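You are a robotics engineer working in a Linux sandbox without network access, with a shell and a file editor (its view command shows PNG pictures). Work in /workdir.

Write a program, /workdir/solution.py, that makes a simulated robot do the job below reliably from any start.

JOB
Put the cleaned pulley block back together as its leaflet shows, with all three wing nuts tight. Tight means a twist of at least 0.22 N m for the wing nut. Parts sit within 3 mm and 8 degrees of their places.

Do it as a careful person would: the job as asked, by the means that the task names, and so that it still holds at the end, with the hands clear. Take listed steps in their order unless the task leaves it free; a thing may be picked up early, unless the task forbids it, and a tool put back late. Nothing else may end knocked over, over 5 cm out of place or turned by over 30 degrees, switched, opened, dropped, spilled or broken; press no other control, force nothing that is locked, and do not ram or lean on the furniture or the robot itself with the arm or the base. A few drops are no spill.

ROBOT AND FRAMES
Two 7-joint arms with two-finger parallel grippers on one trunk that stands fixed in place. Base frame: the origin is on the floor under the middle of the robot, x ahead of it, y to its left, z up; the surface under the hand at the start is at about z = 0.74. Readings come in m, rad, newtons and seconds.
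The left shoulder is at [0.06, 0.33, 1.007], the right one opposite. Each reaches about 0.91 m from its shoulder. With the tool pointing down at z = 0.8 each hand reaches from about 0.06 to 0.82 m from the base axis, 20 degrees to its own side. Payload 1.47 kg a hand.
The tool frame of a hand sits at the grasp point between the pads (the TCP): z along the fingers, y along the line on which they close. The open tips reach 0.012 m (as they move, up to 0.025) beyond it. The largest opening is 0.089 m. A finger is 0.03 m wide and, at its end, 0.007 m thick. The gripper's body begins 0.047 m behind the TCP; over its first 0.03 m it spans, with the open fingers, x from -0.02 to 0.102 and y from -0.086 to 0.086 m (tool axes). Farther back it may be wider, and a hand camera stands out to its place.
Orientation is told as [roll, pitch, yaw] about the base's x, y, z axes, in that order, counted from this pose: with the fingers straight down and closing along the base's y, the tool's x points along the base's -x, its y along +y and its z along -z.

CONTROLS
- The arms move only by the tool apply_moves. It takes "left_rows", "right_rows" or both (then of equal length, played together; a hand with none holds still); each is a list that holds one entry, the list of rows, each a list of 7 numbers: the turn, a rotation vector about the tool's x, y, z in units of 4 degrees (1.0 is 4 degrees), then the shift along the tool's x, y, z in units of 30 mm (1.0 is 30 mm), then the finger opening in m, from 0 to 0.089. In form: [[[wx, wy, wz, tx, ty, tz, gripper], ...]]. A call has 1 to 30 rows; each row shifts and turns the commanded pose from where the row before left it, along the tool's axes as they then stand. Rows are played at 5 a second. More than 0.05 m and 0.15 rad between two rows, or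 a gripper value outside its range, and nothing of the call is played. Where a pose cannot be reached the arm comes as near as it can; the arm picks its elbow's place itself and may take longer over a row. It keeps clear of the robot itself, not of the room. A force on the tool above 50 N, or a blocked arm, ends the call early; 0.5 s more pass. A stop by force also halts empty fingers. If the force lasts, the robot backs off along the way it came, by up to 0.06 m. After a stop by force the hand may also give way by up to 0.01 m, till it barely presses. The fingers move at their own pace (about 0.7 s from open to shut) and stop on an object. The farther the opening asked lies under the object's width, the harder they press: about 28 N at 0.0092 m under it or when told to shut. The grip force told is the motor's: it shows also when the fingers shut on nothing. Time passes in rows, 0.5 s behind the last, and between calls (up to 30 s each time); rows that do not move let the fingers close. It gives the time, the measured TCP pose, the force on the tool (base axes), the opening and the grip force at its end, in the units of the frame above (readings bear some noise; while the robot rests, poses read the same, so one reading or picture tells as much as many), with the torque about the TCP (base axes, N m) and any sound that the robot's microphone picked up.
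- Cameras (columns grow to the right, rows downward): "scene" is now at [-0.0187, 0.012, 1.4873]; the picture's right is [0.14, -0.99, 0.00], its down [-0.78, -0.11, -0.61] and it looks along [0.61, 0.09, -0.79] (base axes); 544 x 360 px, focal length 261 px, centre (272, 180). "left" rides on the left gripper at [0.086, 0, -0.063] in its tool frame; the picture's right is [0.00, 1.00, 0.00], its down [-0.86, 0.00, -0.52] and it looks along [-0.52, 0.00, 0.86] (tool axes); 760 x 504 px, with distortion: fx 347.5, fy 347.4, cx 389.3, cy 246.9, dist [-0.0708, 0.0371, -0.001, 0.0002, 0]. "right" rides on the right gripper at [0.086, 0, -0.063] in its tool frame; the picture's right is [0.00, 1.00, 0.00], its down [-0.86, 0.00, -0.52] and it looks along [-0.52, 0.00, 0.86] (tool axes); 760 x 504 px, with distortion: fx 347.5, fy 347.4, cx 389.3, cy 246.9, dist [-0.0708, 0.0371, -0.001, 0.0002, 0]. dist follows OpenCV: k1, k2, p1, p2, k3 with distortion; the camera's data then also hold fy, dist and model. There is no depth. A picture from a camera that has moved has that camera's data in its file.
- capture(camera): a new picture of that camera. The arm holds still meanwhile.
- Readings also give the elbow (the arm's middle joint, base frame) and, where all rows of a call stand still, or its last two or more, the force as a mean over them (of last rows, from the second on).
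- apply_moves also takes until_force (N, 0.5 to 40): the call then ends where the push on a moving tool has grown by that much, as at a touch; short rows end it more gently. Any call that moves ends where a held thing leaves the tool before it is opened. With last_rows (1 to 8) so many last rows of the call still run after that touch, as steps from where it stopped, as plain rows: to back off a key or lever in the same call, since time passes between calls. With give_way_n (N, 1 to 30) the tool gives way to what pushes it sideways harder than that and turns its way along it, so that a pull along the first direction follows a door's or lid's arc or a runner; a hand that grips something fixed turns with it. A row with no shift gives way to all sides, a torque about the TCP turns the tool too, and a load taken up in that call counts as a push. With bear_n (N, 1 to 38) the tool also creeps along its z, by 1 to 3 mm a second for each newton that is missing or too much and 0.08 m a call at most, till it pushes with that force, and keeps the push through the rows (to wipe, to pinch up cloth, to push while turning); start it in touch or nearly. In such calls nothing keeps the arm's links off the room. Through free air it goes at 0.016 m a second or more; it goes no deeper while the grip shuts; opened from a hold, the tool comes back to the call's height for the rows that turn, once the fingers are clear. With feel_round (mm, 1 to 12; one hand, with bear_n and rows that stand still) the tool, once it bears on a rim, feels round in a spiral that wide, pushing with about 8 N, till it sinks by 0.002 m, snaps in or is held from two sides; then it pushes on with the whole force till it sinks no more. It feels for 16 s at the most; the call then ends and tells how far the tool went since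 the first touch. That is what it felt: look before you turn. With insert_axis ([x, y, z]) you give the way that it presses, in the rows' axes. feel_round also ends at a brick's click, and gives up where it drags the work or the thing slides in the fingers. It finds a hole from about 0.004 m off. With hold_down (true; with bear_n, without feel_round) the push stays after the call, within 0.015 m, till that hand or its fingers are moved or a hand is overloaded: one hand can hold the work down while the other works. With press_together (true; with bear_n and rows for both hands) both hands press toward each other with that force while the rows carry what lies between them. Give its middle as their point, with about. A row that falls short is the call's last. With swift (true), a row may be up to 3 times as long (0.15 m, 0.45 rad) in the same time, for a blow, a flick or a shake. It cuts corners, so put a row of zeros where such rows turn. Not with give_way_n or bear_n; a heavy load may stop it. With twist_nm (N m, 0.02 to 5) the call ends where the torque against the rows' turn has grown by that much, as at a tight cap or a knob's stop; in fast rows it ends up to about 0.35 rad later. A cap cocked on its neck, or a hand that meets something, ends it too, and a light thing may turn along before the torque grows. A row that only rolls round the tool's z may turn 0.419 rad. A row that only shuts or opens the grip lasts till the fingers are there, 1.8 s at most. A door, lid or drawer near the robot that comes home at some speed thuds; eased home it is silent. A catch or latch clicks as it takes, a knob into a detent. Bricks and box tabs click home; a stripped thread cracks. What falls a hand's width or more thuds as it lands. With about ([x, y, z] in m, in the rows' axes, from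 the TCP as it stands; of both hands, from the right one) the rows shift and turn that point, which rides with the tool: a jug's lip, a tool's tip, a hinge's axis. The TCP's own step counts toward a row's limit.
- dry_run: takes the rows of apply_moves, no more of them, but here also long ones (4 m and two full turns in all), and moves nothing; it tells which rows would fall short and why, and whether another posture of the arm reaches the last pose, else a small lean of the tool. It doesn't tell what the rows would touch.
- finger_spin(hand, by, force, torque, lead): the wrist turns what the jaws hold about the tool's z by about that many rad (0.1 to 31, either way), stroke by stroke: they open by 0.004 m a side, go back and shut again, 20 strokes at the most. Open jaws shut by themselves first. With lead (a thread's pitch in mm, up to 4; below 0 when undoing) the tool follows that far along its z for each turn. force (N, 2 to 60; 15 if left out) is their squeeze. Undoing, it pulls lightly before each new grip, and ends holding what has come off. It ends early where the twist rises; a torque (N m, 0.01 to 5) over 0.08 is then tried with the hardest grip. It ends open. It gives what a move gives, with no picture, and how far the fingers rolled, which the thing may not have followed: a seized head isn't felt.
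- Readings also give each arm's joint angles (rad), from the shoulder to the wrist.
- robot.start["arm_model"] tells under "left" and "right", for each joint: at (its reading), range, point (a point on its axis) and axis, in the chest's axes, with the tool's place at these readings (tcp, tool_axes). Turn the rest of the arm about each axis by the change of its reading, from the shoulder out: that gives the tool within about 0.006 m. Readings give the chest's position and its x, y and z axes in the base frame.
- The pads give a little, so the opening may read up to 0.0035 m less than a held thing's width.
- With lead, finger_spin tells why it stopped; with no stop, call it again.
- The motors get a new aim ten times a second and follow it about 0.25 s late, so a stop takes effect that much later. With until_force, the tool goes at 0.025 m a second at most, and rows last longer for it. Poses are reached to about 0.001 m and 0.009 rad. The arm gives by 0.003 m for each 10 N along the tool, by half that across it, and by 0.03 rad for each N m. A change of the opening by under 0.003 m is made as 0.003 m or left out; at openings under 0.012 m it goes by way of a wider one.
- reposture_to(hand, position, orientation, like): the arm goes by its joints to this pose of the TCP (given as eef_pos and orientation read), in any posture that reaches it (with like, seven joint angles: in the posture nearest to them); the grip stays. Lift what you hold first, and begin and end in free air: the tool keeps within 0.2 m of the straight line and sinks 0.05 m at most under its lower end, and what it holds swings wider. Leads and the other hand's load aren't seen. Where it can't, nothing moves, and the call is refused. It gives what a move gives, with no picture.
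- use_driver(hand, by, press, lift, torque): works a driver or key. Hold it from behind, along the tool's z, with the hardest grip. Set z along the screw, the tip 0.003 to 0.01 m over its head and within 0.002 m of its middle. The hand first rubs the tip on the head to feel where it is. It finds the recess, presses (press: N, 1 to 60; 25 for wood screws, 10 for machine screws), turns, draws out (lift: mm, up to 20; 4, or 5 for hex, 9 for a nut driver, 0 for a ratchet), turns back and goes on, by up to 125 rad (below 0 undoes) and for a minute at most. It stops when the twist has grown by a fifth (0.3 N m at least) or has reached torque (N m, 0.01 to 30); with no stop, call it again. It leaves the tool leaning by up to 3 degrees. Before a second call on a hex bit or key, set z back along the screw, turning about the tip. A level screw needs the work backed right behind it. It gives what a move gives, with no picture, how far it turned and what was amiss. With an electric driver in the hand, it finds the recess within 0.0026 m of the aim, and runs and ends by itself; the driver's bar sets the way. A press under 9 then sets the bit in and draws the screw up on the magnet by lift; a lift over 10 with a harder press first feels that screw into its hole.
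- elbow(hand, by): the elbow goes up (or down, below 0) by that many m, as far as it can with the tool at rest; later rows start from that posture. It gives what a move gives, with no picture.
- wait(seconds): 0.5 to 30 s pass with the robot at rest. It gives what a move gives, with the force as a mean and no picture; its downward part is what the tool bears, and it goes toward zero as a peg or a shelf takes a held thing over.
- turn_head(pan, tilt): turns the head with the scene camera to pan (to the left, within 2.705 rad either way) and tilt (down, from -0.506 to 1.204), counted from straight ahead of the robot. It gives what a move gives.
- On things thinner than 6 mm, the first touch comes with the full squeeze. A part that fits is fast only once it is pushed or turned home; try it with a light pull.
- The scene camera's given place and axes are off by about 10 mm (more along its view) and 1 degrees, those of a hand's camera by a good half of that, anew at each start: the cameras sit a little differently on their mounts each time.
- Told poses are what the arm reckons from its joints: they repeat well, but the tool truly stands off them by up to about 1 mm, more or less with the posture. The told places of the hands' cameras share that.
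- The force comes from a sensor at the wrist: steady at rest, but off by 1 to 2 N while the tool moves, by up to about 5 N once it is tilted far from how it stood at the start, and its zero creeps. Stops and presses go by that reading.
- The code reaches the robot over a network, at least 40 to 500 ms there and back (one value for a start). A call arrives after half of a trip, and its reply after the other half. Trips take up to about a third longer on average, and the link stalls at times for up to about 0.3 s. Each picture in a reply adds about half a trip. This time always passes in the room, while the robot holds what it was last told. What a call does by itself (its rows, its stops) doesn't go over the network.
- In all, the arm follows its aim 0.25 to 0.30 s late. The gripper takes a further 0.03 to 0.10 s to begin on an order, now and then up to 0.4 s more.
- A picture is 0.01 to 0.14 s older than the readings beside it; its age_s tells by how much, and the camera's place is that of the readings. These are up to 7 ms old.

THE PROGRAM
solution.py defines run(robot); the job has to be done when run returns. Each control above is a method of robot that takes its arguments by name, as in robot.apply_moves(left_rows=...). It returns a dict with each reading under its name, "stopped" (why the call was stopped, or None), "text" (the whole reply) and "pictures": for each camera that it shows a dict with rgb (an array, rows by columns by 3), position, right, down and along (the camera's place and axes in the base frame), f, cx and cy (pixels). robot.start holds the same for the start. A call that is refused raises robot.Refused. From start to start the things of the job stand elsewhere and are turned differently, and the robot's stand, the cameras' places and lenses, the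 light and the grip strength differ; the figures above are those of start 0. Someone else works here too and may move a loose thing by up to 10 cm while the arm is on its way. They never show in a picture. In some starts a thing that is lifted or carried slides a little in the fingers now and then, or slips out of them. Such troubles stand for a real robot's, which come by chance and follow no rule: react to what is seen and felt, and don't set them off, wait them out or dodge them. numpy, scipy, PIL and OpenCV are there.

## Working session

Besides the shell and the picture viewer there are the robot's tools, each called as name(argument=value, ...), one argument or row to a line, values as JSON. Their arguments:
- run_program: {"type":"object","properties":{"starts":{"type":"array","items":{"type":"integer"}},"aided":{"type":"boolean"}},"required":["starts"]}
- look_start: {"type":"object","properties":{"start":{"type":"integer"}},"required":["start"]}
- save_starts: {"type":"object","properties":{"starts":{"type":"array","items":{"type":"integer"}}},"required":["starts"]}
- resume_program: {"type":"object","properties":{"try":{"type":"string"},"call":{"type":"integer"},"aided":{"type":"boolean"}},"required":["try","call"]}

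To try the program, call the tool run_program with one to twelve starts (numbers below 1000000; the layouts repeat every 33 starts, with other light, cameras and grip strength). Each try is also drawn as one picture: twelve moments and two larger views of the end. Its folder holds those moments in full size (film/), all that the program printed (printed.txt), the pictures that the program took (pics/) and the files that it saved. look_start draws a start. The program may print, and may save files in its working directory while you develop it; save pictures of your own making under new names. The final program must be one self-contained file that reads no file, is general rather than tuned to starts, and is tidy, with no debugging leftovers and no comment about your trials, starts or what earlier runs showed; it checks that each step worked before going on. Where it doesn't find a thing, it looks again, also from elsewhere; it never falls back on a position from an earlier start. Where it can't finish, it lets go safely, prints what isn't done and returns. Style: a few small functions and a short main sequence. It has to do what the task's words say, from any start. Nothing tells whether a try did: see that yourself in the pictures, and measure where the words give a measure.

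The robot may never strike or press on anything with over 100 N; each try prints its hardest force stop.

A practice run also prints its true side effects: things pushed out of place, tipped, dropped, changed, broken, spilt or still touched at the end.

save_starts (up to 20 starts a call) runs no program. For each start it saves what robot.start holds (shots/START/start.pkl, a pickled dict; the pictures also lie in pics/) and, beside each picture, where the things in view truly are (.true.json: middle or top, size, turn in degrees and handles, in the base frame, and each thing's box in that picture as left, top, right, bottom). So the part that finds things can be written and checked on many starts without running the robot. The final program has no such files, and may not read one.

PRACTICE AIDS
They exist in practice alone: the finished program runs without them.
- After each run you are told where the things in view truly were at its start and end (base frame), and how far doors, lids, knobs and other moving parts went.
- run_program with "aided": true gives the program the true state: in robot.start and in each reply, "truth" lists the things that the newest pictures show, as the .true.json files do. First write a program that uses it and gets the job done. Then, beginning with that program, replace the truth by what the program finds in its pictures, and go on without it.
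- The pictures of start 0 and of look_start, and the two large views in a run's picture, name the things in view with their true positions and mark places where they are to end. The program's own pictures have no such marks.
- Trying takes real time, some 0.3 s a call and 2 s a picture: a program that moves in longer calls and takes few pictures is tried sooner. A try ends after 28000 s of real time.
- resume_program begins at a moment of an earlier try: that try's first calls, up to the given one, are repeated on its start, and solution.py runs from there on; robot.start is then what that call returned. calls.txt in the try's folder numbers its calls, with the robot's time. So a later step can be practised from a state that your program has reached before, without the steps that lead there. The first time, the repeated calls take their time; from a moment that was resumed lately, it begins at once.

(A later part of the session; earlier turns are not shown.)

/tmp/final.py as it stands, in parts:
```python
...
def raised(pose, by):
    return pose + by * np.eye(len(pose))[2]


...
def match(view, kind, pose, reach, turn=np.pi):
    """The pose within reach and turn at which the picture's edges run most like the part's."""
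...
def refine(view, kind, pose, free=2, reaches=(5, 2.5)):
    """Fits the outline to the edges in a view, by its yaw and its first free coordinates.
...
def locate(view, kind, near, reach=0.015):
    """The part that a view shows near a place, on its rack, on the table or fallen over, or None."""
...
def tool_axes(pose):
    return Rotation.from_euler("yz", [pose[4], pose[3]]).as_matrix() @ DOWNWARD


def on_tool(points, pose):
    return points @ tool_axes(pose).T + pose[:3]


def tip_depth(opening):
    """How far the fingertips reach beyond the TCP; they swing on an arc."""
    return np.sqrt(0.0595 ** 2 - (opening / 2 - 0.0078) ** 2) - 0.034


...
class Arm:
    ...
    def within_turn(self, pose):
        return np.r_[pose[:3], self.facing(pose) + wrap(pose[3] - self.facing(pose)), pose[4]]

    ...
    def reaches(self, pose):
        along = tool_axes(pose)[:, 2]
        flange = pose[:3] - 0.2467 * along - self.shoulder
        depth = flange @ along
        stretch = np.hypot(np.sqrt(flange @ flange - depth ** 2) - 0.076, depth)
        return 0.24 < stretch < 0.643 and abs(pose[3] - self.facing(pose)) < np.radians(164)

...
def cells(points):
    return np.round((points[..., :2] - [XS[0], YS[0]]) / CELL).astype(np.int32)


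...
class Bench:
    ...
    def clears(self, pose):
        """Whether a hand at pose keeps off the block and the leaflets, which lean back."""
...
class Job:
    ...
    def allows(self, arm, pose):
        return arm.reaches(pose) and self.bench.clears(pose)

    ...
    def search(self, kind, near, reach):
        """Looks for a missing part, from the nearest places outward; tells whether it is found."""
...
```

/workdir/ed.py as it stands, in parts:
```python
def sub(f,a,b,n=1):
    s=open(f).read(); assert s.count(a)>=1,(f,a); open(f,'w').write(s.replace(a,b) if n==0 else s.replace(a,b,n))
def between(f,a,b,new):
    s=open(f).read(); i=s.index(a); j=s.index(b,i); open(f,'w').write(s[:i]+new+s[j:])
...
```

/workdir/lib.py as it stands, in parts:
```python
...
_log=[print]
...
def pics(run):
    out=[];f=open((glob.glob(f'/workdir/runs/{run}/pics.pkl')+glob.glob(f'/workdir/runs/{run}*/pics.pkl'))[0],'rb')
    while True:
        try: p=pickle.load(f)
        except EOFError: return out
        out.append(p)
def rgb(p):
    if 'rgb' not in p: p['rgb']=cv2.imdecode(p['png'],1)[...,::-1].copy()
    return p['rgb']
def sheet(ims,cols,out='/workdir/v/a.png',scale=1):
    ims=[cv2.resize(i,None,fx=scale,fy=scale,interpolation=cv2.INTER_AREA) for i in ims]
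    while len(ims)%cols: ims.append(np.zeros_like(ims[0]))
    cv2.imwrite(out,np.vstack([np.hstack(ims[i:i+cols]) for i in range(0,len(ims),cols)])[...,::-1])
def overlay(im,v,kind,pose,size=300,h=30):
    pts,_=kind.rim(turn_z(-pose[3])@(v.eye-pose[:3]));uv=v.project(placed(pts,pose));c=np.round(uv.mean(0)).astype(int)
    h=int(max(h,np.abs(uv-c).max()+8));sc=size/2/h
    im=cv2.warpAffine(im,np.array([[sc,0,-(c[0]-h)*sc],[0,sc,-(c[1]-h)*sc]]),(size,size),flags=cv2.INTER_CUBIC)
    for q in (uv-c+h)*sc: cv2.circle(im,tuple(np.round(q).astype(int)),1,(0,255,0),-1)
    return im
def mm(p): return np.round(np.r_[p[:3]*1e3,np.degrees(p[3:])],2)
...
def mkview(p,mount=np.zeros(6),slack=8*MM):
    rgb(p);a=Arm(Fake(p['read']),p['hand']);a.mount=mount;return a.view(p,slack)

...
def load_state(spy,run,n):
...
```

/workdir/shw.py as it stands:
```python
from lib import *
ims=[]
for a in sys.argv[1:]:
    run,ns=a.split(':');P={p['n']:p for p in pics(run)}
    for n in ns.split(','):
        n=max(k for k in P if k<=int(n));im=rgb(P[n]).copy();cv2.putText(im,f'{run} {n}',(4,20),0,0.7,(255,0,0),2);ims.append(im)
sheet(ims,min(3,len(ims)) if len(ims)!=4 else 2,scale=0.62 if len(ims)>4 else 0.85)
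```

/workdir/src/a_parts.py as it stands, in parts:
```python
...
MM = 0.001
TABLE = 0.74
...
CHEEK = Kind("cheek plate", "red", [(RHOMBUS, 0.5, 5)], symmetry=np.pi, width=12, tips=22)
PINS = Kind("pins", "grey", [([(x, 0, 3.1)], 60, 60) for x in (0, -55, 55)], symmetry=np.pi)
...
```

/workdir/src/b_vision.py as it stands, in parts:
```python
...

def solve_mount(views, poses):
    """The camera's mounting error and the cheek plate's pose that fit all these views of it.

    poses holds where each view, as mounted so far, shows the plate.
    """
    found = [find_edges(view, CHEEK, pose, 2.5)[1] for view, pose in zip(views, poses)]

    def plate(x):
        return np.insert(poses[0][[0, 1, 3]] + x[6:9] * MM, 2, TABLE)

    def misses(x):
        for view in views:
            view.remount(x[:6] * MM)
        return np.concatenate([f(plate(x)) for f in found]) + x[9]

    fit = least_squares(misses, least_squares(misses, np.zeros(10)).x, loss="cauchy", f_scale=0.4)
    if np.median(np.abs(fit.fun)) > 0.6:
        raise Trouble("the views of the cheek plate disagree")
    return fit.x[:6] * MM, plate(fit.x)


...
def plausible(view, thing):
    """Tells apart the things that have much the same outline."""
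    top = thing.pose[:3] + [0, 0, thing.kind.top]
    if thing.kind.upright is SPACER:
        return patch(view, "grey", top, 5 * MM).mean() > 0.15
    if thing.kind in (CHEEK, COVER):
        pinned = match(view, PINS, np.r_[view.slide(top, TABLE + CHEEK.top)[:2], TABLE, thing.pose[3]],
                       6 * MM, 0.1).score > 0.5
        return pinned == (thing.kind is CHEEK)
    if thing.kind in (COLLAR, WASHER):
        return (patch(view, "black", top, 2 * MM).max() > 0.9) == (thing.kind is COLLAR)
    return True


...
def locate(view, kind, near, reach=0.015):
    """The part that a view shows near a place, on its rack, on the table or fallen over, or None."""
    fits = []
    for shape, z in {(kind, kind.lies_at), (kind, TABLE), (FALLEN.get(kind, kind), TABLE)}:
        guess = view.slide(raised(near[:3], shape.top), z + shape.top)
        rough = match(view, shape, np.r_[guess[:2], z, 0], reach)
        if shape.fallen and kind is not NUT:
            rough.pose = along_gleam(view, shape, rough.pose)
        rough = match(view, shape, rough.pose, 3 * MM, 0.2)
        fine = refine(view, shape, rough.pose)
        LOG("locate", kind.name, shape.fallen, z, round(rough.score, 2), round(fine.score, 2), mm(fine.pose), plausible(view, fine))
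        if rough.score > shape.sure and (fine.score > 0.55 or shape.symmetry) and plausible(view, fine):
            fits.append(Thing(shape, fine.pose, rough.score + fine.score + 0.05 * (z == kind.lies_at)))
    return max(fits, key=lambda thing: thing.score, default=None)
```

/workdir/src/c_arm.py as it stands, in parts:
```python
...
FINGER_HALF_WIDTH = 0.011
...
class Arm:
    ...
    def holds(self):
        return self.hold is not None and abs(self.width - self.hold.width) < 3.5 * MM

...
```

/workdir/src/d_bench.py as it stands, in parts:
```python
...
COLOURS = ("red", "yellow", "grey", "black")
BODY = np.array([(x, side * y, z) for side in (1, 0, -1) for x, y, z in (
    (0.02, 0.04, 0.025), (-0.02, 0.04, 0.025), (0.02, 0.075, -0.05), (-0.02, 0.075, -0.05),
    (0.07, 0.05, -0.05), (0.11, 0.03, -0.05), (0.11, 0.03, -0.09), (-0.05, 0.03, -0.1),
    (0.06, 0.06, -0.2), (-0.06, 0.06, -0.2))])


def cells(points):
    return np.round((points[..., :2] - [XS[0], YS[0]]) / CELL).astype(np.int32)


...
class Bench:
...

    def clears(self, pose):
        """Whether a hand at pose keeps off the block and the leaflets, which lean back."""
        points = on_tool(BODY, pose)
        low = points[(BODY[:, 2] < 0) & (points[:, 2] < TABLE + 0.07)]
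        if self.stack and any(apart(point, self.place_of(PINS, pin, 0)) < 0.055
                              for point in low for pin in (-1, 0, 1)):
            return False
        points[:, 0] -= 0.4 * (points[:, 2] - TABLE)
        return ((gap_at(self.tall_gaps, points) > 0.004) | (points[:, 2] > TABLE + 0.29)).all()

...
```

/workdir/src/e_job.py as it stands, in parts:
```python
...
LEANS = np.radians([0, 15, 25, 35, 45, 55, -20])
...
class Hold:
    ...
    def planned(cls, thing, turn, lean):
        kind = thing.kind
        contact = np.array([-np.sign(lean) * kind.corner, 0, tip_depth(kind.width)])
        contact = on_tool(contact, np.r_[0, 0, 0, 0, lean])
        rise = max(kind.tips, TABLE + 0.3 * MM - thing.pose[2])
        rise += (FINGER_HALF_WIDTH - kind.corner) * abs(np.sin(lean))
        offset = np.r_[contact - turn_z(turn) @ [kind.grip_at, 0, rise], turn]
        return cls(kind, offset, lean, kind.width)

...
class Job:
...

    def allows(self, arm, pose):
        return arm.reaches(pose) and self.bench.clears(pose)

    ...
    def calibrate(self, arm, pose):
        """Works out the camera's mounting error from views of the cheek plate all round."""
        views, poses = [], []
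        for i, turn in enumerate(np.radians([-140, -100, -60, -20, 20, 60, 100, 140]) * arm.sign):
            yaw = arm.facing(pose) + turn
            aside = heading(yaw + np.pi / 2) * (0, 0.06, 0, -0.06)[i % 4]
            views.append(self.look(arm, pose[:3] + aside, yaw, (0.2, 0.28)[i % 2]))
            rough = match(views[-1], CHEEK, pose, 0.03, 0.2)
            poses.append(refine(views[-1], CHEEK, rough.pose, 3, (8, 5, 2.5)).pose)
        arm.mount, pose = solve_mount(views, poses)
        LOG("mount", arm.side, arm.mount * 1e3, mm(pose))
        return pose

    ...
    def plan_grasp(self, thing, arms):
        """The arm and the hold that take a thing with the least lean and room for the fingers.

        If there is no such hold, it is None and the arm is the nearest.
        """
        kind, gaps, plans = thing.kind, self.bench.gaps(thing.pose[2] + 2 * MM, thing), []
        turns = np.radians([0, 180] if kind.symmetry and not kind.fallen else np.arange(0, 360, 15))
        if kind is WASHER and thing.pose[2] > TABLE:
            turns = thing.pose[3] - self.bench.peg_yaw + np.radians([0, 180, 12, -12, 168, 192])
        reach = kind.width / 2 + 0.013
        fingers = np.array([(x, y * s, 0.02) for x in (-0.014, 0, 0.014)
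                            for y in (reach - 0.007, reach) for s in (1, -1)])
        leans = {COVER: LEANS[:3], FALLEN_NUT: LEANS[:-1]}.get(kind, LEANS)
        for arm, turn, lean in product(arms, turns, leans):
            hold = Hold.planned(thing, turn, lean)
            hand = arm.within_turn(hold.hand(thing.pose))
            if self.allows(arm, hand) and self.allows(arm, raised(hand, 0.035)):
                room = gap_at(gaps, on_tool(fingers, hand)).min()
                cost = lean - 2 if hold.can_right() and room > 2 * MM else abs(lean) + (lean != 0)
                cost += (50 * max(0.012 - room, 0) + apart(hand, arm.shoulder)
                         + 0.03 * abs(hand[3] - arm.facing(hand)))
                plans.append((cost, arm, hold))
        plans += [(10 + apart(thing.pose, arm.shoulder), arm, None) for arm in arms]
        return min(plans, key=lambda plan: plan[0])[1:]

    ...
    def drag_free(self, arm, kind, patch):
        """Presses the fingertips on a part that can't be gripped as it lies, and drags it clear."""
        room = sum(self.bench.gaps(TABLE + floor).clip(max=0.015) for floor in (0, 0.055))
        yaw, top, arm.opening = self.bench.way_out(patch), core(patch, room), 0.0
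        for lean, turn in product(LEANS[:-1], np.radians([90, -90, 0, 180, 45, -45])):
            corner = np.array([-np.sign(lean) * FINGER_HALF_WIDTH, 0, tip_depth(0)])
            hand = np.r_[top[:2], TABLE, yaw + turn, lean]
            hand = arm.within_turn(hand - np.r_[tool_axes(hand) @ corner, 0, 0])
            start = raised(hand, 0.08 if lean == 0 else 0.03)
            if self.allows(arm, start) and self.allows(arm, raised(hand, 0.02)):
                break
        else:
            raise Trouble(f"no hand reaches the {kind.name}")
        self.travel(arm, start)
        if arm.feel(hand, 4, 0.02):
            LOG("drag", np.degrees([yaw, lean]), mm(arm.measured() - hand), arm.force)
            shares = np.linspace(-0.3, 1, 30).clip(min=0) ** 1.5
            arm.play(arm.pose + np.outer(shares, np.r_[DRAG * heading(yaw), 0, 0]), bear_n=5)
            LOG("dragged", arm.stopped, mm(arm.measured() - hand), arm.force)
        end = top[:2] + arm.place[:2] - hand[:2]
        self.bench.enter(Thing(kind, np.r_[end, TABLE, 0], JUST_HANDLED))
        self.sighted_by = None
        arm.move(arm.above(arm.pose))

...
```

```bash
cd /workdir && ./rng 033_start178 164 182; ./rng 033_start224 178 196; python shw.py 033_start178:25,27,172,182
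```

```text
[164]  l 30  [0.3809, 0.3384, 0.9812] [0.1, 0.2, 89.9] F [-0.2, -0.1, -0.4] w 0.0888 0.0 q [1.03, -0.84, -0.83, 2.44, -0.59, 1.38, -1.04] t 414.3 
[165]  l 9  [0.4207, 0.4406, 1.0206] [0.1, 0.0, 90.0] F [-0.1, 0.0, -0.3] w 0.0888 0.0 q [1.04, -0.79, -0.99, 2.18, -0.64, 1.49, -1.29] t 416.8 
[166]  r 18  [0.4271, -0.146, 0.8617] [0.0, 20.0, -153.4] F [0.0, 0.1, 0.4] w 0.0888 0.0 q [0.23, -0.2, 0.26, 2.72, 0.16, 0.26, -0.11] t 421.1 
[167] search cheek plate [ 480. -120.  740.] None 1
[168]  r 18  [0.42, -0.4399, 1.0197] [-0.1, 0.0, -90.0] F [0.1, 0.1, -0.1] w 0.0888 0.0 q [0.13, -0.37, -0.36, 2.23, -0.13, 1.26, -1.74] t 426.3 
[169]  l 22  [0.3807, 0.0066, 0.8625] [0.1, 19.9, -177.6] F [-0.3, 0.0, -0.6] w 0.0888 0.0 q [0.99, 0.0, -0.13, 2.44, -0.54, 0.55, 1.34] t 431.4 
[171]  l 11  [0.4437, 0.0026, 0.8337] [0.1, 0.0, 177.8] F [-0.1, 0.0, 0.2] w 0.0424 0.0 q [0.88, 0.3, -0.18, 2.08, 0.08, 0.77, 0.61] t 434.9 
[172] hover cheek plate False left 0.0 180.0 0.72 [0.   1.72 0.   2.15]
[173]  l 10 {'until_force': 6} [0.4437, 0.0025, 0.7892] [0.1, 0.0, 177.8] F [-0.1, -0.3, -0.2] w 0.0424 0.1 q [0.87, 0.39, -0.17, 2.1, 0.1, 0.66, 0.59] t 437.8 
[174]  l 2  [0.4438, 0.0029, 0.7893] [0.1, 0.0, 177.8] F [0.5, 0.8, -0.3] w 0.012 27.7 q [0.87, 0.39, -0.17, 2.1, 0.1, 0.66, 0.59] t 439.3 
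[174] gripped 0.012 [-0.06  0.29  0.42 -0.03  0.  ]
[175]  l 22  [0.4449, 0.0018, 0.8254] [0.1, 0.0, 173.7] F [0.1, 0.0, 0.0] w 0.012 0.1 q [0.86, 0.31, -0.16, 2.08, 0.08, 0.75, 0.54] t 441.5 STOP7  passed its limit at 50 
[175] TROUBLE the left arm has not got where it was sent
[176]  l 15  [0.4417, -0.0193, 0.8115] [-0.2, 0.1, 141.1] F [0.1, -0.5, 0.1] w 0.0 21.2 q [0.8, 0.37, -0.06, 2.04, 0.03, 0.73, 0.04] t 445.7 
[177]  l 4  [0.4418, -0.0192, 0.8117] [-0.2, 0.1, 141.1] F [0.1, -0.3, 0.2] w 0.0 21.5 q [0.8, 0.37, -0.06, 2.04, 0.03, 0.73, 0.04] t 447.2 
[178]  l 9 {'until_force': 4} [0.4409, -0.0185, 0.7851] [-0.2, 0.1, 141.1] F [0.0, 0.2, -0.4] w 0.0 21.2 q [0.79, 0.42, -0.05, 2.06, 0.03, 0.66, 0.04] t 449.7 
[178] put down cheek plate False [440.28 -19.15 735.8  -38.85]
[179]  l 2  [0.4408, -0.0185, 0.785] [-0.2, 0.1, 141.1] F [-0.2, 0.1, -0.3] w 0.008 0.0 q [0.79, 0.42, -0.05, 2.06, 0.03, 0.66, 0.04] t 450.8 
[180]  l 5  [0.4407, -0.0179, 0.8616] [0.2, -0.1, 141.1] F [-0.3, -0.2, -0.4] w 0.008 0.0 q [0.78, 0.28, -0.05, 2.01, 0.02, 0.86, 0.04] t 452.5 
[181]  l 10  [0.3949, 0.018, 0.8627] [-0.1, 19.9, 141.0] F [0.1, 0.1, -0.2] w 0.0876 0.0 q [0.8, -0.04, -0.05, 2.56, -0.1, 0.28, 0.16] t 455.2 

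[178]  r 5  [0.4377, -0.0065, 0.8615] [0.2, 0.0, -87.9] F [0.3, 0.6, -0.4] w 0.0684 0.0 q [0.78, 0.22, -0.07, 2.09, 0.02, 0.83, -0.91] t 383.9 
[179]  r 14  [0.4414, -0.0582, 0.8631] [0.2, 19.9, -87.9] F [0.3, 0.4, -0.2] w 0.0884 0.1 q [0.59, 0.06, -0.06, 2.35, 0.54, 0.63, -1.5] t 387.3 
[180] block right [-0.88 -0.32  0.    0.48] 0.96 0.9 0.89
[180] on middle plate 0.87 [2. 0. 0. 0.]
[180] STATE fit middle plate 0 23 t 387.3
[181]  r 15  [0.776, -0.1164, 0.862] [-0.1, 20.1, -135.1] F [0.3, 0.3, -0.3] w 0.0884 0.0 q [0.41, 0.9, -0.28, 1.13, 0.51, 0.88, -0.79] t 391.3 
[183]  r 14  [0.8156, -0.103, 0.7964] [-0.2, 54.8, -120.4] F [0.3, 0.2, -0.2] w 0.032 0.1 q [0.02, 1.1, 0.27, 1.13, 1.08, 0.59, -1.81] t 395.2 
[184] hover collar False right 55.0 119.99999999999999 0.99 [-0.6  0.   0.   0. ]
[185]  r 7 {'until_force': 6} [0.8153, -0.1025, 0.7668] [-0.2, 54.8, -120.4] F [0.3, 0.5, -0.1] w 0.032 0.1 q [0.02, 1.17, 0.28, 1.09, 1.09, 0.57, -1.84] t 397.5 
[186]  r 2  [0.8159, -0.1026, 0.7677] [0.5, 55.3, -119.5] F [-0.2, -0.1, 2.6] w 0.0172 27.5 q [0.01, 1.17, 0.29, 1.09, 1.09, 0.57, -1.86] t 398.6 
[186] gripped 0.0172 [ 1.35 -0.31  2.36  0.48  0.29]
[187]  r 22  [0.8161, -0.1025, 0.8049] [-0.1, 54.9, -120.0] F [0.5, 0.4, 0.0] w 0.0 21.7 q [0.01, 1.09, 0.27, 1.13, 1.06, 0.59, -1.79] t 400.0 STOP3 the held thing left the tool; the commanded 
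[187] TROUBLE the right arm has not got where it was sent
[188]  r 2  [0.816, -0.1025, 0.8047] [-0.2, 54.9, -120.1] F [0.3, 0.4, -0.2] w 0.0081 0.0 q [0.01, 1.09, 0.27, 1.13, 1.06, 0.6, -1.79] t 401.3 
[189]  r 5  [0.8163, -0.1027, 0.8603] [-0.2, 54.9, -120.1] F [0.5, 0.5, -0.1] w 0.0081 0.0 q [0.02, 0.98, 0.25, 1.18, 1.02, 0.63, -1.7] t 402.9 
[190]  r 12  [0.7936, -0.1397, 0.8612] [-0.1, 20.1, -120.6] F [0.3, 0.4, -0.3] w 0.0884 0.1 q [0.26, 1.03, -0.18, 0.86, 0.48, 1.06, -1.04] t 406.1 
[192]  r 13  [0.7676, -0.1064, 0.8614] [0.2, 19.9, -161.8] F [0.3, 0.2, -0.4] w 0.0884 0.0 q [0.58, 0.87, -0.42, 1.25, 0.45, 0.76, -0.24] t 409.6 
[193] search collar [824.77 -84.4  740.  ] [835.87 -64.36 740.     0.  ] 1
[194]  r 9  [0.7785, -0.0873, 0.8617] [-0.1, 19.9, -161.0] F [0.2, 0.3, -0.3] w 0.0884 0.1 q [0.57, 0.94, -0.41, 1.12, 0.44, 0.81, -0.21] t 412.6 
[195] TROUBLE no hand reaches the collar
[196]  r 16  [0.3934, -0.0426, 0.8618] [0.0, 20.0, -139.3] F [0.4, 0.5, -0.4] w 0.0884 0.1 q [1.1, -0.1, -0.4, 2.62, -0.12, 0.26, 0.09] t 416.9 
```

View /workdir/v/a.png

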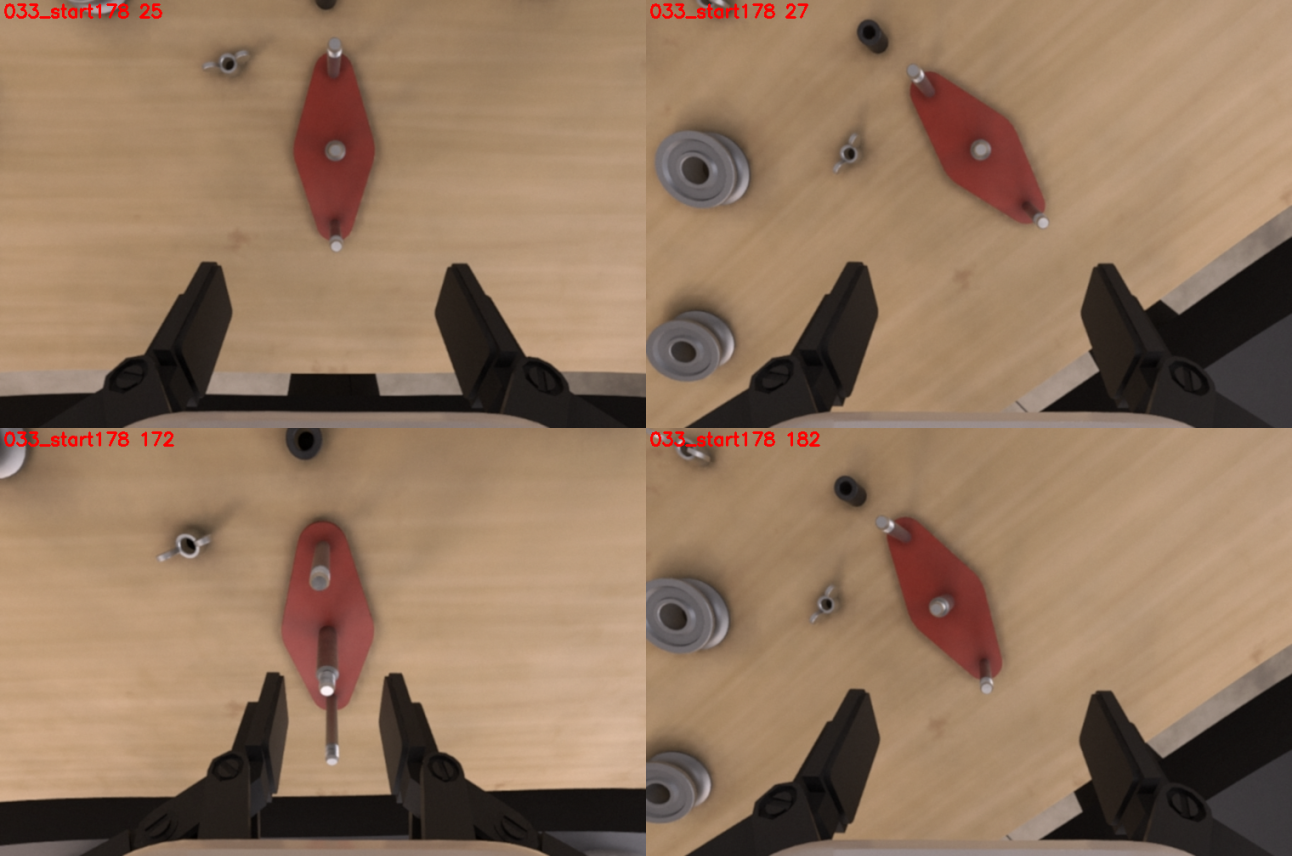

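```bash
cd /workdir && ./lg 031_start178 | head -12 | cut -c1-200; ./rng 033_start178 20 27; cat > t1.py <<'E'
from lib import *
P={p['n']:p for p in pics('033_start178')}
ims=[]
for n in (25,27,29,31,170):
    v=mkview(P[n],slack=2*MM)
    pose=np.array([.439,.006,TABLE,0.02])
    r=match(v,CHEEK,pose,0.015);r2=match(v,CHEEK,r.pose,3*MM,.2)
    f=refine(v,CHEEK,r2.pose);f3=refine(v,CHEEK,r2.pose,3,(8,5,2.5))
    top=f.pose[:3]+[0,0,CHEEK.top]
    pn=match(v,PINS,np.r_[top[:2],TABLE,f.pose[3]],6*MM,.1)
    print(n,P[n]['hand'],round(r.score,2),mm(r2.pose),round(r2.score,2),mm(f.pose),round(f.score,2),mm(f3.pose),round(f3.score,2),'pins',round(pn.score,2),mm(pn.pose),mm(v.eye))
    ims.append(overlay(rgb(P[n]),v,CHEEK,f.pose,400))
sheet(ims,3)
E
python t1.py
```

```text
[22] survey [('wing nut', 496.0, 80.0, 0.84), ('collar', 664.0, -43.0, 0.98), ('washer', 726.0, 69.0, 0.96), ('wing nut', 633.0, 82.0, 0.82), ('bush', 663.0, 159.0, 0.91), ('bush', 646.0, 215.0, 0.85)
[22] STATE survey  t 45.7
[25] locate cheek plate False 0.74 0.76 0.29 [442.52   2.04 740.    -2.22] False
[27] locate cheek plate False 0.74 0.74 0.22 [442.97   7.   740.     3.59] False
[27] search cheek plate [436.92   5.74 740.  ] None 0
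[29] locate cheek plate False 0.74 0.75 0.37 [439.49   5.26 740.     0.47] False
[29] search cheek plate [480.  40. 740.] None 0
[31] locate cheek plate False 0.74 0.38 0.78 [436.83   5.4  740.     0.54] False
[31] search cheek plate [320.  40. 740.] None 0
[38] locate cheek plate False 0.74 0.22 0.29 [488.05  -5.25 740.   -32.83] False
[38] search cheek plate [ 480. -120.  740.] None 1
[41] locate cheek plate False 0.74 0.75 0.31 [443.18   1.96 740.    -2.12] False
[21]  r 11  [0.4599, -0.2153, 0.9798] [0.1, 0.0, -90.0] F [0.2, 0.0, -0.1] w 0.0888 0.1 q [0.29, -0.19, -0.01, 2.2, -0.0, 1.12, -1.29] t 45.6 
[22] survey [('collar', 664.0, -43.0, 0.98), ('washer', 726.0, 69.0, 0.96), ('wing nut', 505.0, 81.0, 0.84), ('wing nut', 633.0, 82.0, 0.84), ('bush', 663.0, 159.0, 0.91), ('bush', 646.0, 215.0, 0.85), ('washer', 73
[22] STATE survey  t 45.6
[23]  r 13  [0.42, -0.4396, 1.0196] [0.1, 0.1, -89.9] F [0.3, -0.1, -0.2] w 0.0888 0.0 q [0.09, -0.37, -0.33, 2.23, -0.12, 1.26, -1.76] t 49.5 
[24]  l 22  [0.3781, 0.0069, 0.8625] [0.0, 19.9, 179.9] F [0.3, 0.1, 0.3] w 0.0888 0.1 q [-0.02, -0.01, 0.88, 2.45, -0.52, 0.52, 1.29] t 54.6 
[26]  l 13  [0.3928, 0.0461, 0.8625] [0.0, 20.0, 139.5] F [-0.1, 0.0, -0.2] w 0.0888 0.0 q [0.21, -0.12, 0.52, 2.63, 0.18, 0.27, -0.14] t 58.2 
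[27] search cheek plate [437.23   7.45 740.  ] None 0

25 left 0.76 [439.     4.28 740.     1.15] 0.76 [442.3    6.25 740.     3.04] 0.33 [437.34   4.03 724.85   0.48] 0.94 pins 0.49 [441.3    4.25 740.     0.82] [436.7   6.4 950. ]
27 left 0.74 [439.     6.   740.     1.15] 0.74 [441.99   7.27 740.     3.05] 0.26 [436.88   5.   724.52   0.53] 0.93 pins 0.45 [440.99   5.27 740.     0.83] [437.    7.3 949.6]
29 left 0.78 [439.     7.72 740.     1.15] 0.78 [439.56   5.58 740.     0.51] 0.38 [436.82   5.34 724.6    0.48] 0.95 pins 0.51 [445.56  11.58 740.     3.47] [480.3  40.2 950.1]
31 left 0.42 [432.12   4.28 740.    -1.  ] 0.42 [436.72   5.49 740.     0.7 ] 0.78 [438.06   2.7  724.16   0.67] 1.0 pins 0.32 [432.22   0.49 740.    -5.22] [320.   39.7 949.6]
170 left 0.76 [439.     4.28 740.     1.15] 0.76 [442.99   6.16 740.     3.1 ] 0.3 [437.69   3.68 724.58   0.48] 0.94 pins 0.51 [441.49   4.16 740.     0.88] [439.3   8.5 949.5]
```

View /workdir/v/a.png

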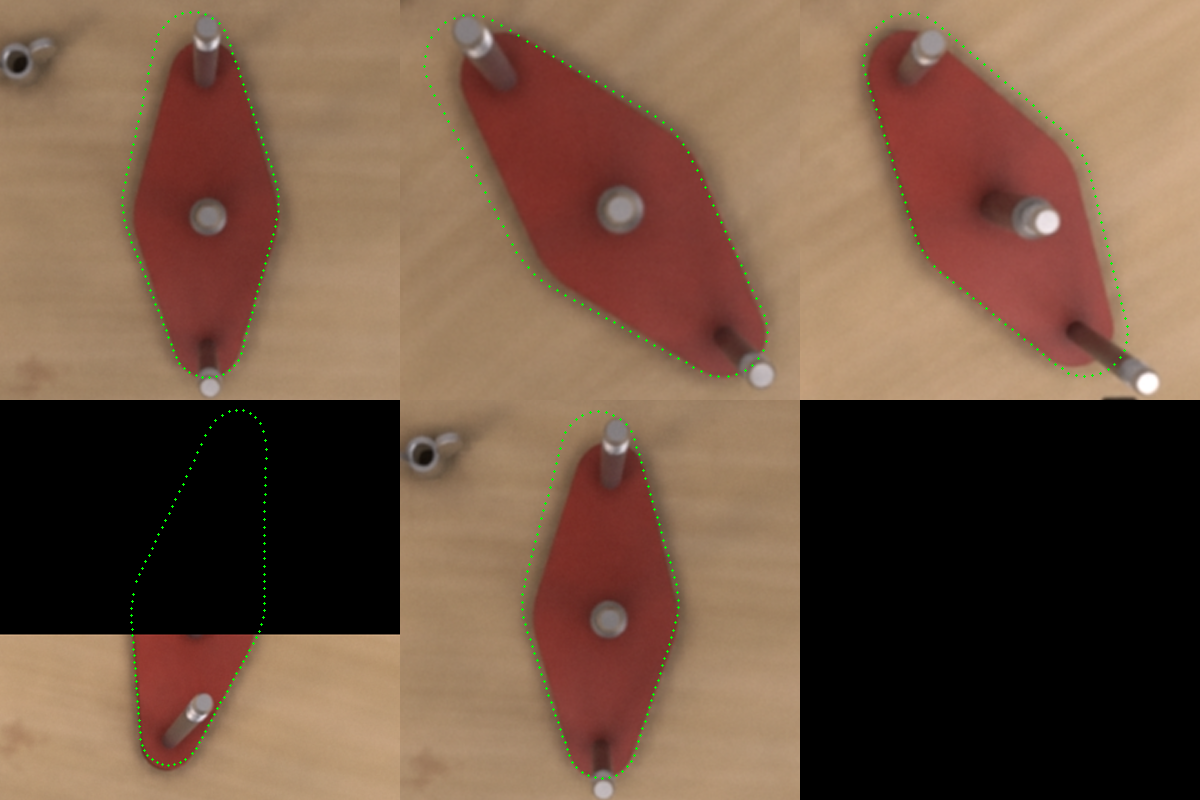

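```bash
cd /workdir && grep -h -H ' mount ' runs/*/log.txt | sed -e 's/runs\/[0-9]*_start//' -e 's/\/log.txt:\[[0-9]*\] mount//' | python -c "
import sys,re,numpy as np
D={}
for l in sys.stdin:
    a=l.split();m=re.search(r'\[([^\]]*)\]',l)
    try: v=np.array(m.group(1).split(),float)
    except: continue
    if len(v)==6: D[(a[0],a[1])]=v
A=np.array(list(D.values()));np.set_printoptions(precision=1,suppress=True)
print(len(A),A.std(0),np.abs(A).max(0));print(np.sort(np.abs(A[:,2]))[-12:],np.sort(np.hypot(A[:,0],A[:,1]))[-12:])
"; grep -h 'hover cheek' runs/03[13]*/log.txt | cut -c1-100; grep -h -A3 'hover cheek' runs/03[13]*/log.txt | grep gripped | cut -c1-100
```

```text
74 [3.  3.7 6.8 6.5 6.6 7. ] [ 8.7 12.1 15.3 15.6 21.  15.3]
[ 9.4  9.5 10.2 11.2 11.2 11.2 11.4 12.  12.4 13.5 13.7 15.3] [ 6.8  7.   7.3  7.3  7.9  8.   8.5  9.   9.1  9.1 10.4 12.1]
[27] hover cheek plate False left 0.0 180.0 0.71 [ 0.   -3.44  0.   -2.15]
[30] hover cheek plate False left 0.0 0.0 0.96 [0.   1.72 0.   0.  ]
[28] hover cheek plate False left 0.0 180.0 0.93 [1.72 1.72 0.   2.15]
[28] hover cheek plate False left 0.0 0.0 0.96 [0. 0. 0. 0.]
[34] hover cheek plate False right 0.0 0.0 0.91 [-1.72  3.44  0.   -2.15]
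[27] hover cheek plate False left 0.0 0.0 0.88 [0.   3.44 0.   0.  ]
[29] hover cheek plate False left 0.0 0.0 0.84 [ 0.   -5.16  0.   -2.15]
[126] hover cheek plate False left 0.0 180.0 0.74 [0.   1.72 0.   2.15]
[30] hover cheek plate False left 0.0 0.0 0.95 [0.   1.72 0.   0.  ]
[28] hover cheek plate False left 0.0 0.0 0.96 [0. 0. 0. 0.]
[172] hover cheek plate False left 0.0 180.0 0.72 [0.   1.72 0.   2.15]
[30] hover cheek plate False left 0.0 0.0 0.95 [0.   1.72 0.   0.  ]
[26] hover cheek plate False right 0.0 180.0 0.96 [0. 0. 0. 0.]
[26] hover cheek plate False right 0.0 0.0 0.9 [0.   3.44 0.   2.15]
[27] hover cheek plate False left 0.0 180.0 0.93 [1.72 0.   0.   0.  ]
[68] hover cheek plate False left 0.0 180.0 0.76 [ 3.44 -1.72  0.    0.  ]
[27] hover cheek plate False left 0.0 180.0 0.95 [-1.72  0.    0.    0.  ]
[27] hover cheek plate False left 0.0 180.0 0.93 [0. 0. 0. 0.]
[30] hover cheek plate False left 0.0 180.0 0.96 [0. 0. 0. 0.]
[29] gripped 0.012 [-0.56 -0.4   0.79 -0.22  0.17]
[32] gripped 0.012 [-0.85  0.22 -0.44 -0.19  0.  ]
[30] gripped 0.0119 [ 0.08  0.47  0.03 -0.07 -0.17]
[30] gripped 0.012 [-0.25 -0.54  0.3  -0.07 -0.23]
[36] gripped 0.012 [ 1.11  0.38  0.22 -0.11 -0.11]
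[29] gripped 0.012 [0.09 0.22 1.52 0.06 0.11]
[31] gripped 0.012 [ 0.84 -1.15  1.5  -0.03  0.11]
[128] gripped 0.012 [-0.01  0.5  -0.04 -0.26  0.  ]
[32] gripped 0.012 [ 0.14  0.13  0.59 -0.23  0.23]
[30] gripped 0.0119 [-0.17 -0.44  0.42 -0.07  0.  ]
[174] gripped 0.012 [-0.06  0.29  0.42 -0.03  0.  ]
[32] gripped 0.012 [-0.32 -0.38  0.85 -0.11  0.17]
[28] gripped 0.012 [ 0.36  0.34  0.07 -0.05  0.11]
[28] gripped 0.0119 [ 0.33 -1.07  0.77  0.05  0.11]
[29] gripped 0.012 [ 0.82 -0.75  0.51 -0.32  0.11]
[70] gripped 0.012 [-0.07 -0.06  0.17 -0.02 -0.11]
[29] gripped 0.012 [-0.35  0.1   0.73 -0.1   0.4 ]
[29] gripped 0.012 [ 0.74 -0.21  0.92 -0.    0.  ]
[32] gripped 0.012 [ 0.21 -0.29  0.24  0.08  0.  ]
```

```bash
cd /workdir && python - <<'E'
import glob,re
for f in sorted(glob.glob('runs/*/log.txt')):
    if int(f[5:8])<15: continue
    L=[l.strip() for l in open(f) if not re.match(r'\[\d+\]    ',l)]
    for i,l in enumerate(L):
        m=re.match(r'\[\d+\] hover (.*) (True|False) (\w+) (\S+) (\S+)',l)
        if m and abs(float(m.group(4)))>=34:
            nx=[x for x in L[i+1:i+4] if re.search('gripped|touch|TROU',x)]
            print(f[5:-8],m.group(1),m.group(2)[0],round(float(m.group(4))),round(float(m.group(5))),re.sub(r'\s+',' ',' | '.join(x.split('] ',1)[1] for x in nx))[:130])
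E
```

```text
031_start161 collar F 35 165 gripped 0.0201 [-0.18 -0.7 1.12 -0.3 0.07]
031_start163 collar F 45 165 gripped 0.0195 [-0.38 0.08 0.26 -0.13 0.21]
031_start189 spacer F 35 195 gripped 0.0156 [ 0.04 0.26 -0.03 0.01 -0.11]
031_start189 collar F 35 165 gripped 0.02 [ 0.27 0.06 0.22 -0.01 0.01]
033_start189 spacer F 35 195 gripped 0.0156 [ 0.05 0.64 -0.15 -0.16 -0.11]
033_start189 collar F 35 165 gripped 0.02 [-0.21 -0.8 0.42 -0.01 0.01]
033_start224 collar F 55 120 gripped 0.0172 [ 1.35 -0.31 2.36 0.48 0.29] | TROUBLE the right arm has not got where it was sent
```

```bash
cd /workdir && python shw.py 033_start224:182,184,193,195
```

```text
(no output)
```

View /workdir/v/a.png

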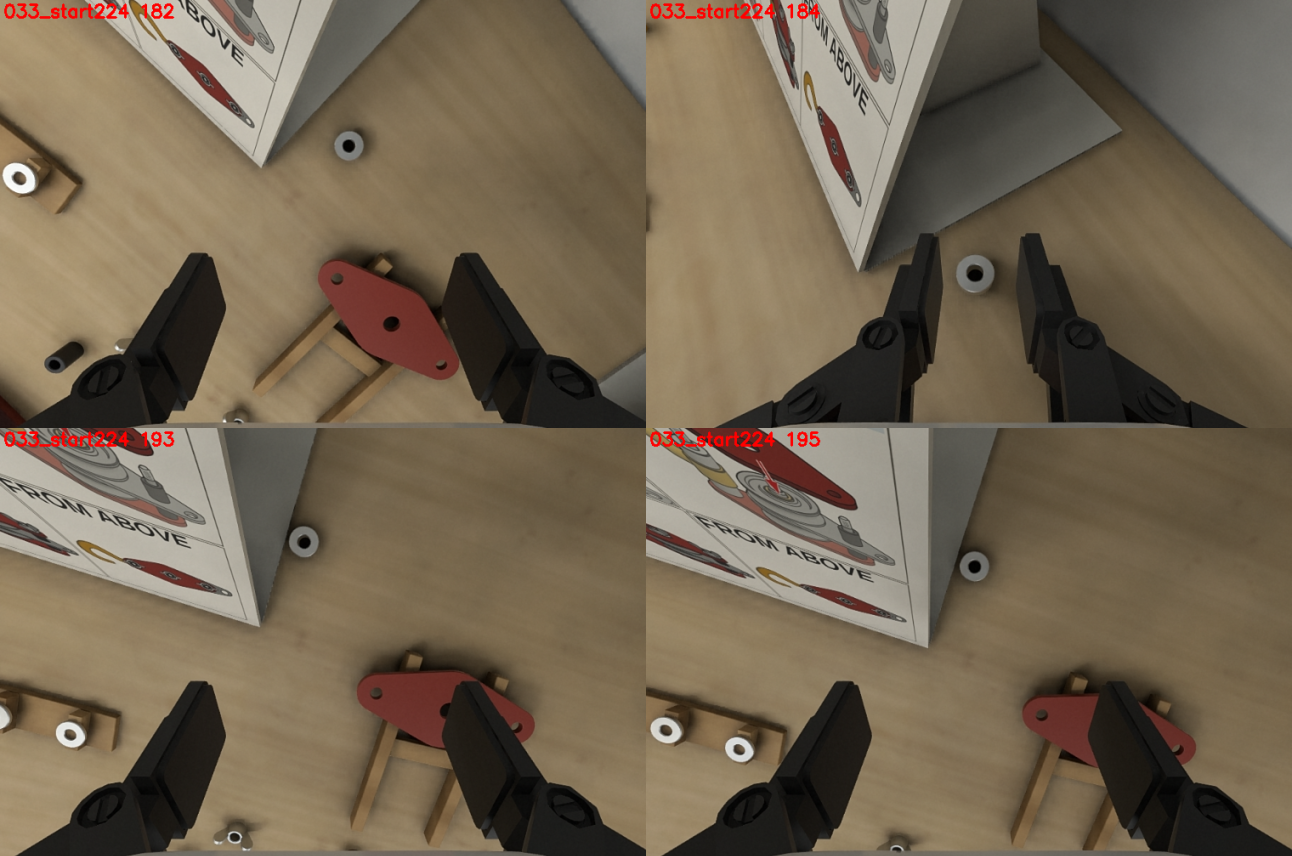

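```bash
cd /workdir && cat ed.py; cat > t2.py <<'E'
from lib import *
job=load_state(None,'033_start224',180);B=job.bench
im=np.dstack([B.bare*255,(B.tall_gaps==0)*255,np.zeros_like(B.bare)*0]).astype(np.uint8)
for p in((.825,-.083),(.836,-.064)): cv2.circle(im,tuple(int(c) for c in cells(np.array(p))),5,(255,255,255),1)
cv2.imwrite('v/a.png',cv2.resize(im[150:450,200:],None,fx=3,fy=3,interpolation=0)[::-1,:,::-1])
arm=job.arms[1]
for top in ((.825,-.083),(.836,-.064)):
  print(top)
  for lean in np.radians([25,35,45,55,62,70,78]):
    row=''
    for yaw in np.radians(np.arange(-210,-80,10)):
        corner=np.array([-FINGER_HALF_WIDTH,0,tip_depth(0)])
        hand=np.r_[top,TABLE+0.012,yaw,lean];hand=arm.within_turn(hand-np.r_[tool_axes(hand)@corner,0,0])
        row+=' '+('r' if arm.reaches(hand) and arm.reaches(raised(hand,.02)) else '-')+('c' if B.clears(hand) else '-')
    print(round(np.degrees(lean)),row)
E
python t2.py
```

```text
def sub(f,a,b,n=1):
    s=open(f).read(); assert s.count(a)>=1,(f,a); open(f,'w').write(s.replace(a,b) if n==0 else s.replace(a,b,n))
def between(f,a,b,new):
    s=open(f).read(); i=s.index(a); j=s.index(b,i); open(f,'w').write(s[:i]+new+s[j:])
A='src/a_parts.py';B='src/b_vision.py';C='src/c_arm.py';D='src/d_bench.py';E='src/e_job.py'
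(0.825, -0.083)
25  -- -- r- r- r- r- r- r- -- -- -- -- --
35  -- r- r- r- r- r- r- r- r- r- -- -- --
45  r- r- r- r- r- r- r- r- r- r- rc -c --
55  r- r- r- r- r- r- r- r- r- rc rc -c -c
62  r- r- r- r- r- r- r- r- r- rc rc -c -c
70  r- r- r- r- r- r- r- r- rc rc rc -c -c
78  r- r- r- r- r- r- r- rc rc rc rc -c -c
(0.836, -0.064)
25  -- -- -- -- -- -- -- -- -- -- -- -- --
35  -- -- r- r- r- r- r- r- r- -- -- -- --
45  -- r- r- r- r- r- r- r- r- r- -- -- --
55  r- r- r- r- r- r- r- r- r- r- r- -- --
62  r- r- r- r- r- r- r- r- r- r- r- -- --
70  r- r- r- r- r- r- r- r- r- r- r- -- --
78  r- r- r- r- r- r- r- r- r- r- r- -- --
```

View /workdir/v/a.png

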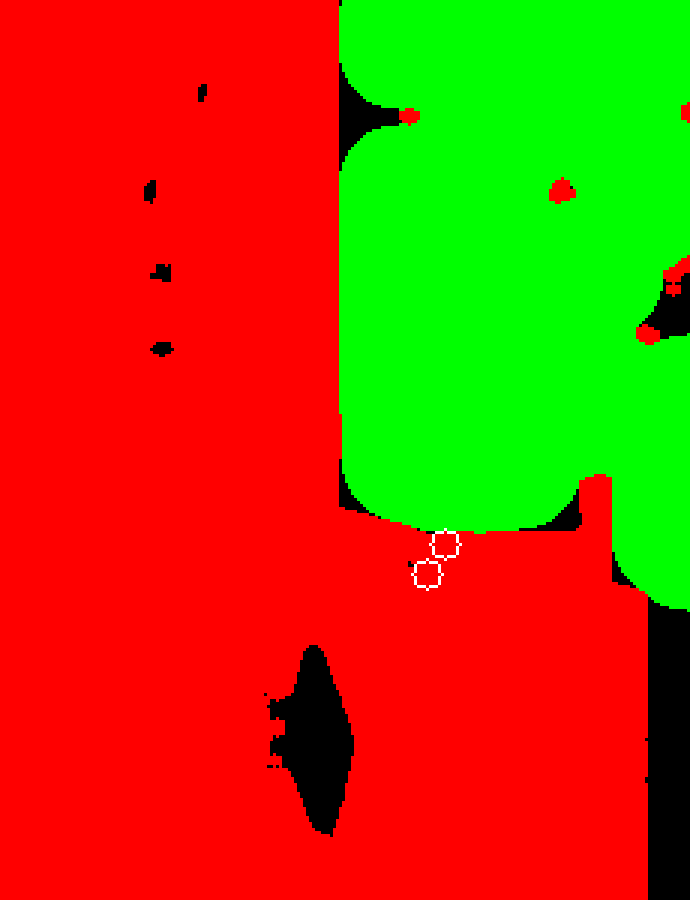

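```bash
cd /workdir && cp -r src src_033 && for f in runs/03[13]*/log.txt; do grep NUTS $f | tail -1; done; python - <<'E'
from ed import *
sub(B,'''def solve_mount(views, poses):''','''def sized_plate(view, pose):
    """A red plate at the height at which it looks its size, which a camera's error may alter."""
    return refine(view, CHEEK, pose, 3, (8, 5, 2.5))


def solve_mount(views, poses):''')
between(B,'''        pinned = match(view, PINS''','''        return pinned ==''','''        pinned = match(view, PINS, sized_plate(view, thing.pose).pose, 6 * MM, 0.1).score > 0.5
''')
sub(B,'''        fine = refine(view, shape, rough.pose)
''','''        fine = sized_plate(view, rough.pose) if kind is CHEEK else refine(view, shape, rough.pose)
        fine.pose[2] = z
''')
sub(E,'''poses.append(refine(views[-1], CHEEK, rough.pose, 3, (8, 5, 2.5)).pose)''','''poses.append(sized_plate(views[-1], rough.pose).pose)''')
sub(C,'''        return self.hold is not None and abs(self.width - self.hold.width) < 3.5 * MM''','''        return bool(self.hold) and self.squeeze > 5 and abs(self.width - self.hold.width) < 3.5 * MM''')
sub(E,'''        kind = thing.kind
        contact = np.array([-np.sign(lean) * kind.corner, 0, tip_depth(kind.width)])''','''        """The hold at a lean; the steeper that is, the farther behind the tips the part has to be."""
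        kind, corner = thing.kind, thing.kind.corner + 0.026 * max(lean - 0.6, 0)
        contact = np.array([-np.sign(lean) * corner, 0, tip_depth(kind.width)])''')
sub(E,'(FINGER_HALF_WIDTH - kind.corner) * abs','(FINGER_HALF_WIDTH - corner) * abs')
between(D,'BODY = np.array','def cells','''BODY = np.array([(x, side * y, z) for side in (1, 0, -1) for x, y, z in (
    (0.02, 0.075, -0.05), (-0.02, 0.075, -0.05), (0.07, 0.05, -0.05), (0.11, 0.03, -0.05),
    (0.11, 0.03, -0.09), (-0.05, 0.03, -0.1), (0.06, 0.06, -0.2), (-0.06, 0.06, -0.2))])


''')
between(D,'    def clears(self, pose):','        if self.stack and any(','''    def clears(self, pose, opening):
        """Whether a hand at pose keeps off the block and the leaflets, which lean back."""
        tips = [(x, side * (opening / 2 + 0.01), 0.025) for x in (-0.014, 0.014) for side in (1, 0, -1)]
        points = on_tool(np.vstack([BODY, tips]), pose)
        low = [point for point in points[:len(BODY)] if point[2] < TABLE + 0.07]
''')
sub(E,'''    def allows(self, arm, pose):
        return arm.reaches(pose) and self.bench.clears(pose)''','''    def allows(self, arm, pose, opening=0.06):
        return arm.reaches(pose) and self.bench.clears(pose, opening)''')
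sub(E,'''            if self.allows(arm, hand) and self.allows(arm, raised(hand, 0.035)):''','''            if all(self.allows(arm, raised(hand, by), kind.width + 0.016) for by in (0, 0.035)):''')
sub(E,'''        for lean, turn in product(LEANS[:-1], np.radians([90, -90, 0, 180, 45, -45])):''','''        turns = sorted(np.radians(np.arange(0, 360, 15)), key=lambda turn: abs(np.cos(turn)))
        for lean, turn in product(LEANS[:-1], turns):''')
sub(E,'''            if self.allows(arm, start) and self.allows(arm, raised(hand, 0.02)):''','''            if self.allows(arm, start, 0) and self.allows(arm, raised(hand, 0.02), 0):''')
E
cat > t1.py <<'E'
from lib import *
P={p['n']:p for p in pics('033_start178')}
for n in (25,27,29,31,170):
  for dz in (0,8,-15,-38):
    v=mkview(P[n],np.array([0,0,dz*MM,0,0,0]),slack=2*MM)
    _l=lib._log[0] if 0 else None
    import lib;lib._log[0]=lambda *a:None
    t=locate(v,CHEEK,np.array([.437,.007,TABLE,0]))
    print(n,dz,t and (mm(t.pose),round(t.score,2)))
E
python t1.py; sed -i 's/B.clears(hand)/B.clears(hand,0)/' t2.py; python t2.py
```

```text
[661] NUTS [(0.34, 0.0), (0.46, 0.0), (0.37, 0.0)]
[585] NUTS [(0.38, 0.0), (0.47, 0.0), (0.39, 0.0)]
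[589] NUTS [(0.4, 0.0), (0.52, 0.0), (0.34, 0.0)]
[576] NUTS [(0.33, 0.0), (0.41, 0.0), (0.34, 0.0)]
[597] NUTS [(0.4, 0.0), (0.44, 0.0), (0.36, 0.0)]
[568] NUTS [(0.38, 0.0), (0.47, 0.0), (0.36, 0.0)]
[583] NUTS [(0.37, 0.0), (0.47, 0.0), (0.41, 0.0)]
[647] NUTS [(0.34, 0.0), (0.4, 0.0), (0.42, 0.0)]
[563] NUTS [(0.39, 0.0), (0.51, 0.0), (0.34, 0.0)]
[549] NUTS [(0.33, 0.0), (0.5, 0.0), (0.39, 0.0)]
[606] NUTS [(0.36, 0.0), (0.43, 0.0), (0.35, 0.0)]
[575] NUTS [(0.35, 0.0), (0.49, 0.0), (0.35, 0.0)]
[595] NUTS [(0.4, 0.0), (0.41, 0.0), (0.32, 0.0)]
[576] NUTS [(0.33, 0.0), (0.48, 0.0), (0.34, 0.0)]
[563] NUTS [(0.34, 0.0), (0.48, 0.0), (0.43, 0.0)]
25 0 (array([437.35,   4.03, 740.  ,   0.47]), np.float64(1.73))
25 8 (array([435.79,   4.02, 740.  ,   0.48]), np.float64(1.61))
25 -15 (array([440.24,   4.04, 740.  ,   0.48]), np.float64(1.9))
25 -38 (array([444.7 ,   4.06, 740.  ,   0.49]), np.float64(1.67))
27 0 (array([436.88,   5.  , 740.  ,   0.53]), np.float64(1.74))
27 8 (array([435.73,   6.  , 740.  ,   0.53]), np.float64(1.6))
27 -15 (array([439.09,   3.14, 740.  ,   0.52]), np.float64(1.9))
27 -38 (array([442.44,   0.28, 740.  ,   0.54]), np.float64(1.68))
29 0 (array([436.82,   5.34, 740.  ,   0.48]), np.float64(1.76))
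29 8 (array([435.54,   6.2 , 740.  ,   0.48]), np.float64(1.63))
29 -15 (array([439.22,   3.72, 740.  ,   0.48]), np.float64(1.92))
29 -38 (array([442.88,   1.25, 740.  ,   0.48]), np.float64(1.68))
31 0 None
31 8 None
31 -15 None
31 -38 None
170 0 (array([437.71,   3.68, 740.  ,   0.48]), np.float64(1.74))
170 8 (array([436.13,   3.6 , 740.  ,   0.49]), np.float64(1.61))
170 -15 (array([440.62,   3.83, 740.  ,   0.49]), np.float64(1.9))
170 -38 (array([445.05,   4.06, 740.  ,   0.49]), np.float64(1.66))
(0.825, -0.083)
25  -- -- r- r- r- r- r- r- -- -- -- -- --
35  -- r- r- r- r- r- r- r- r- r- -- -- --
45  r- r- r- r- r- r- rc rc rc rc rc -c --
55  r- r- rc rc rc rc rc rc rc rc rc -c -c
62  r- r- rc rc rc rc rc rc rc rc rc -c -c
70  r- r- rc rc rc rc rc rc rc rc rc -c -c
78  r- r- rc rc rc rc rc rc rc rc rc -c -c
(0.836, -0.064)
25  -- -- -- -- -- -- -- -- -- -- -- -- --
35  -- -- r- r- r- r- r- r- r- -- -- -- --
45  -- r- r- r- r- r- r- r- r- r- -- -- --
55  r- r- r- r- r- r- r- r- r- r- r- -- --
62  r- r- r- r- r- r- r- r- r- r- r- -- --
70  r- r- r- r- r- r- r- r- r- r- r- -- --
78  r- r- r- r- r- r- r- r- r- r- r- -- --
```

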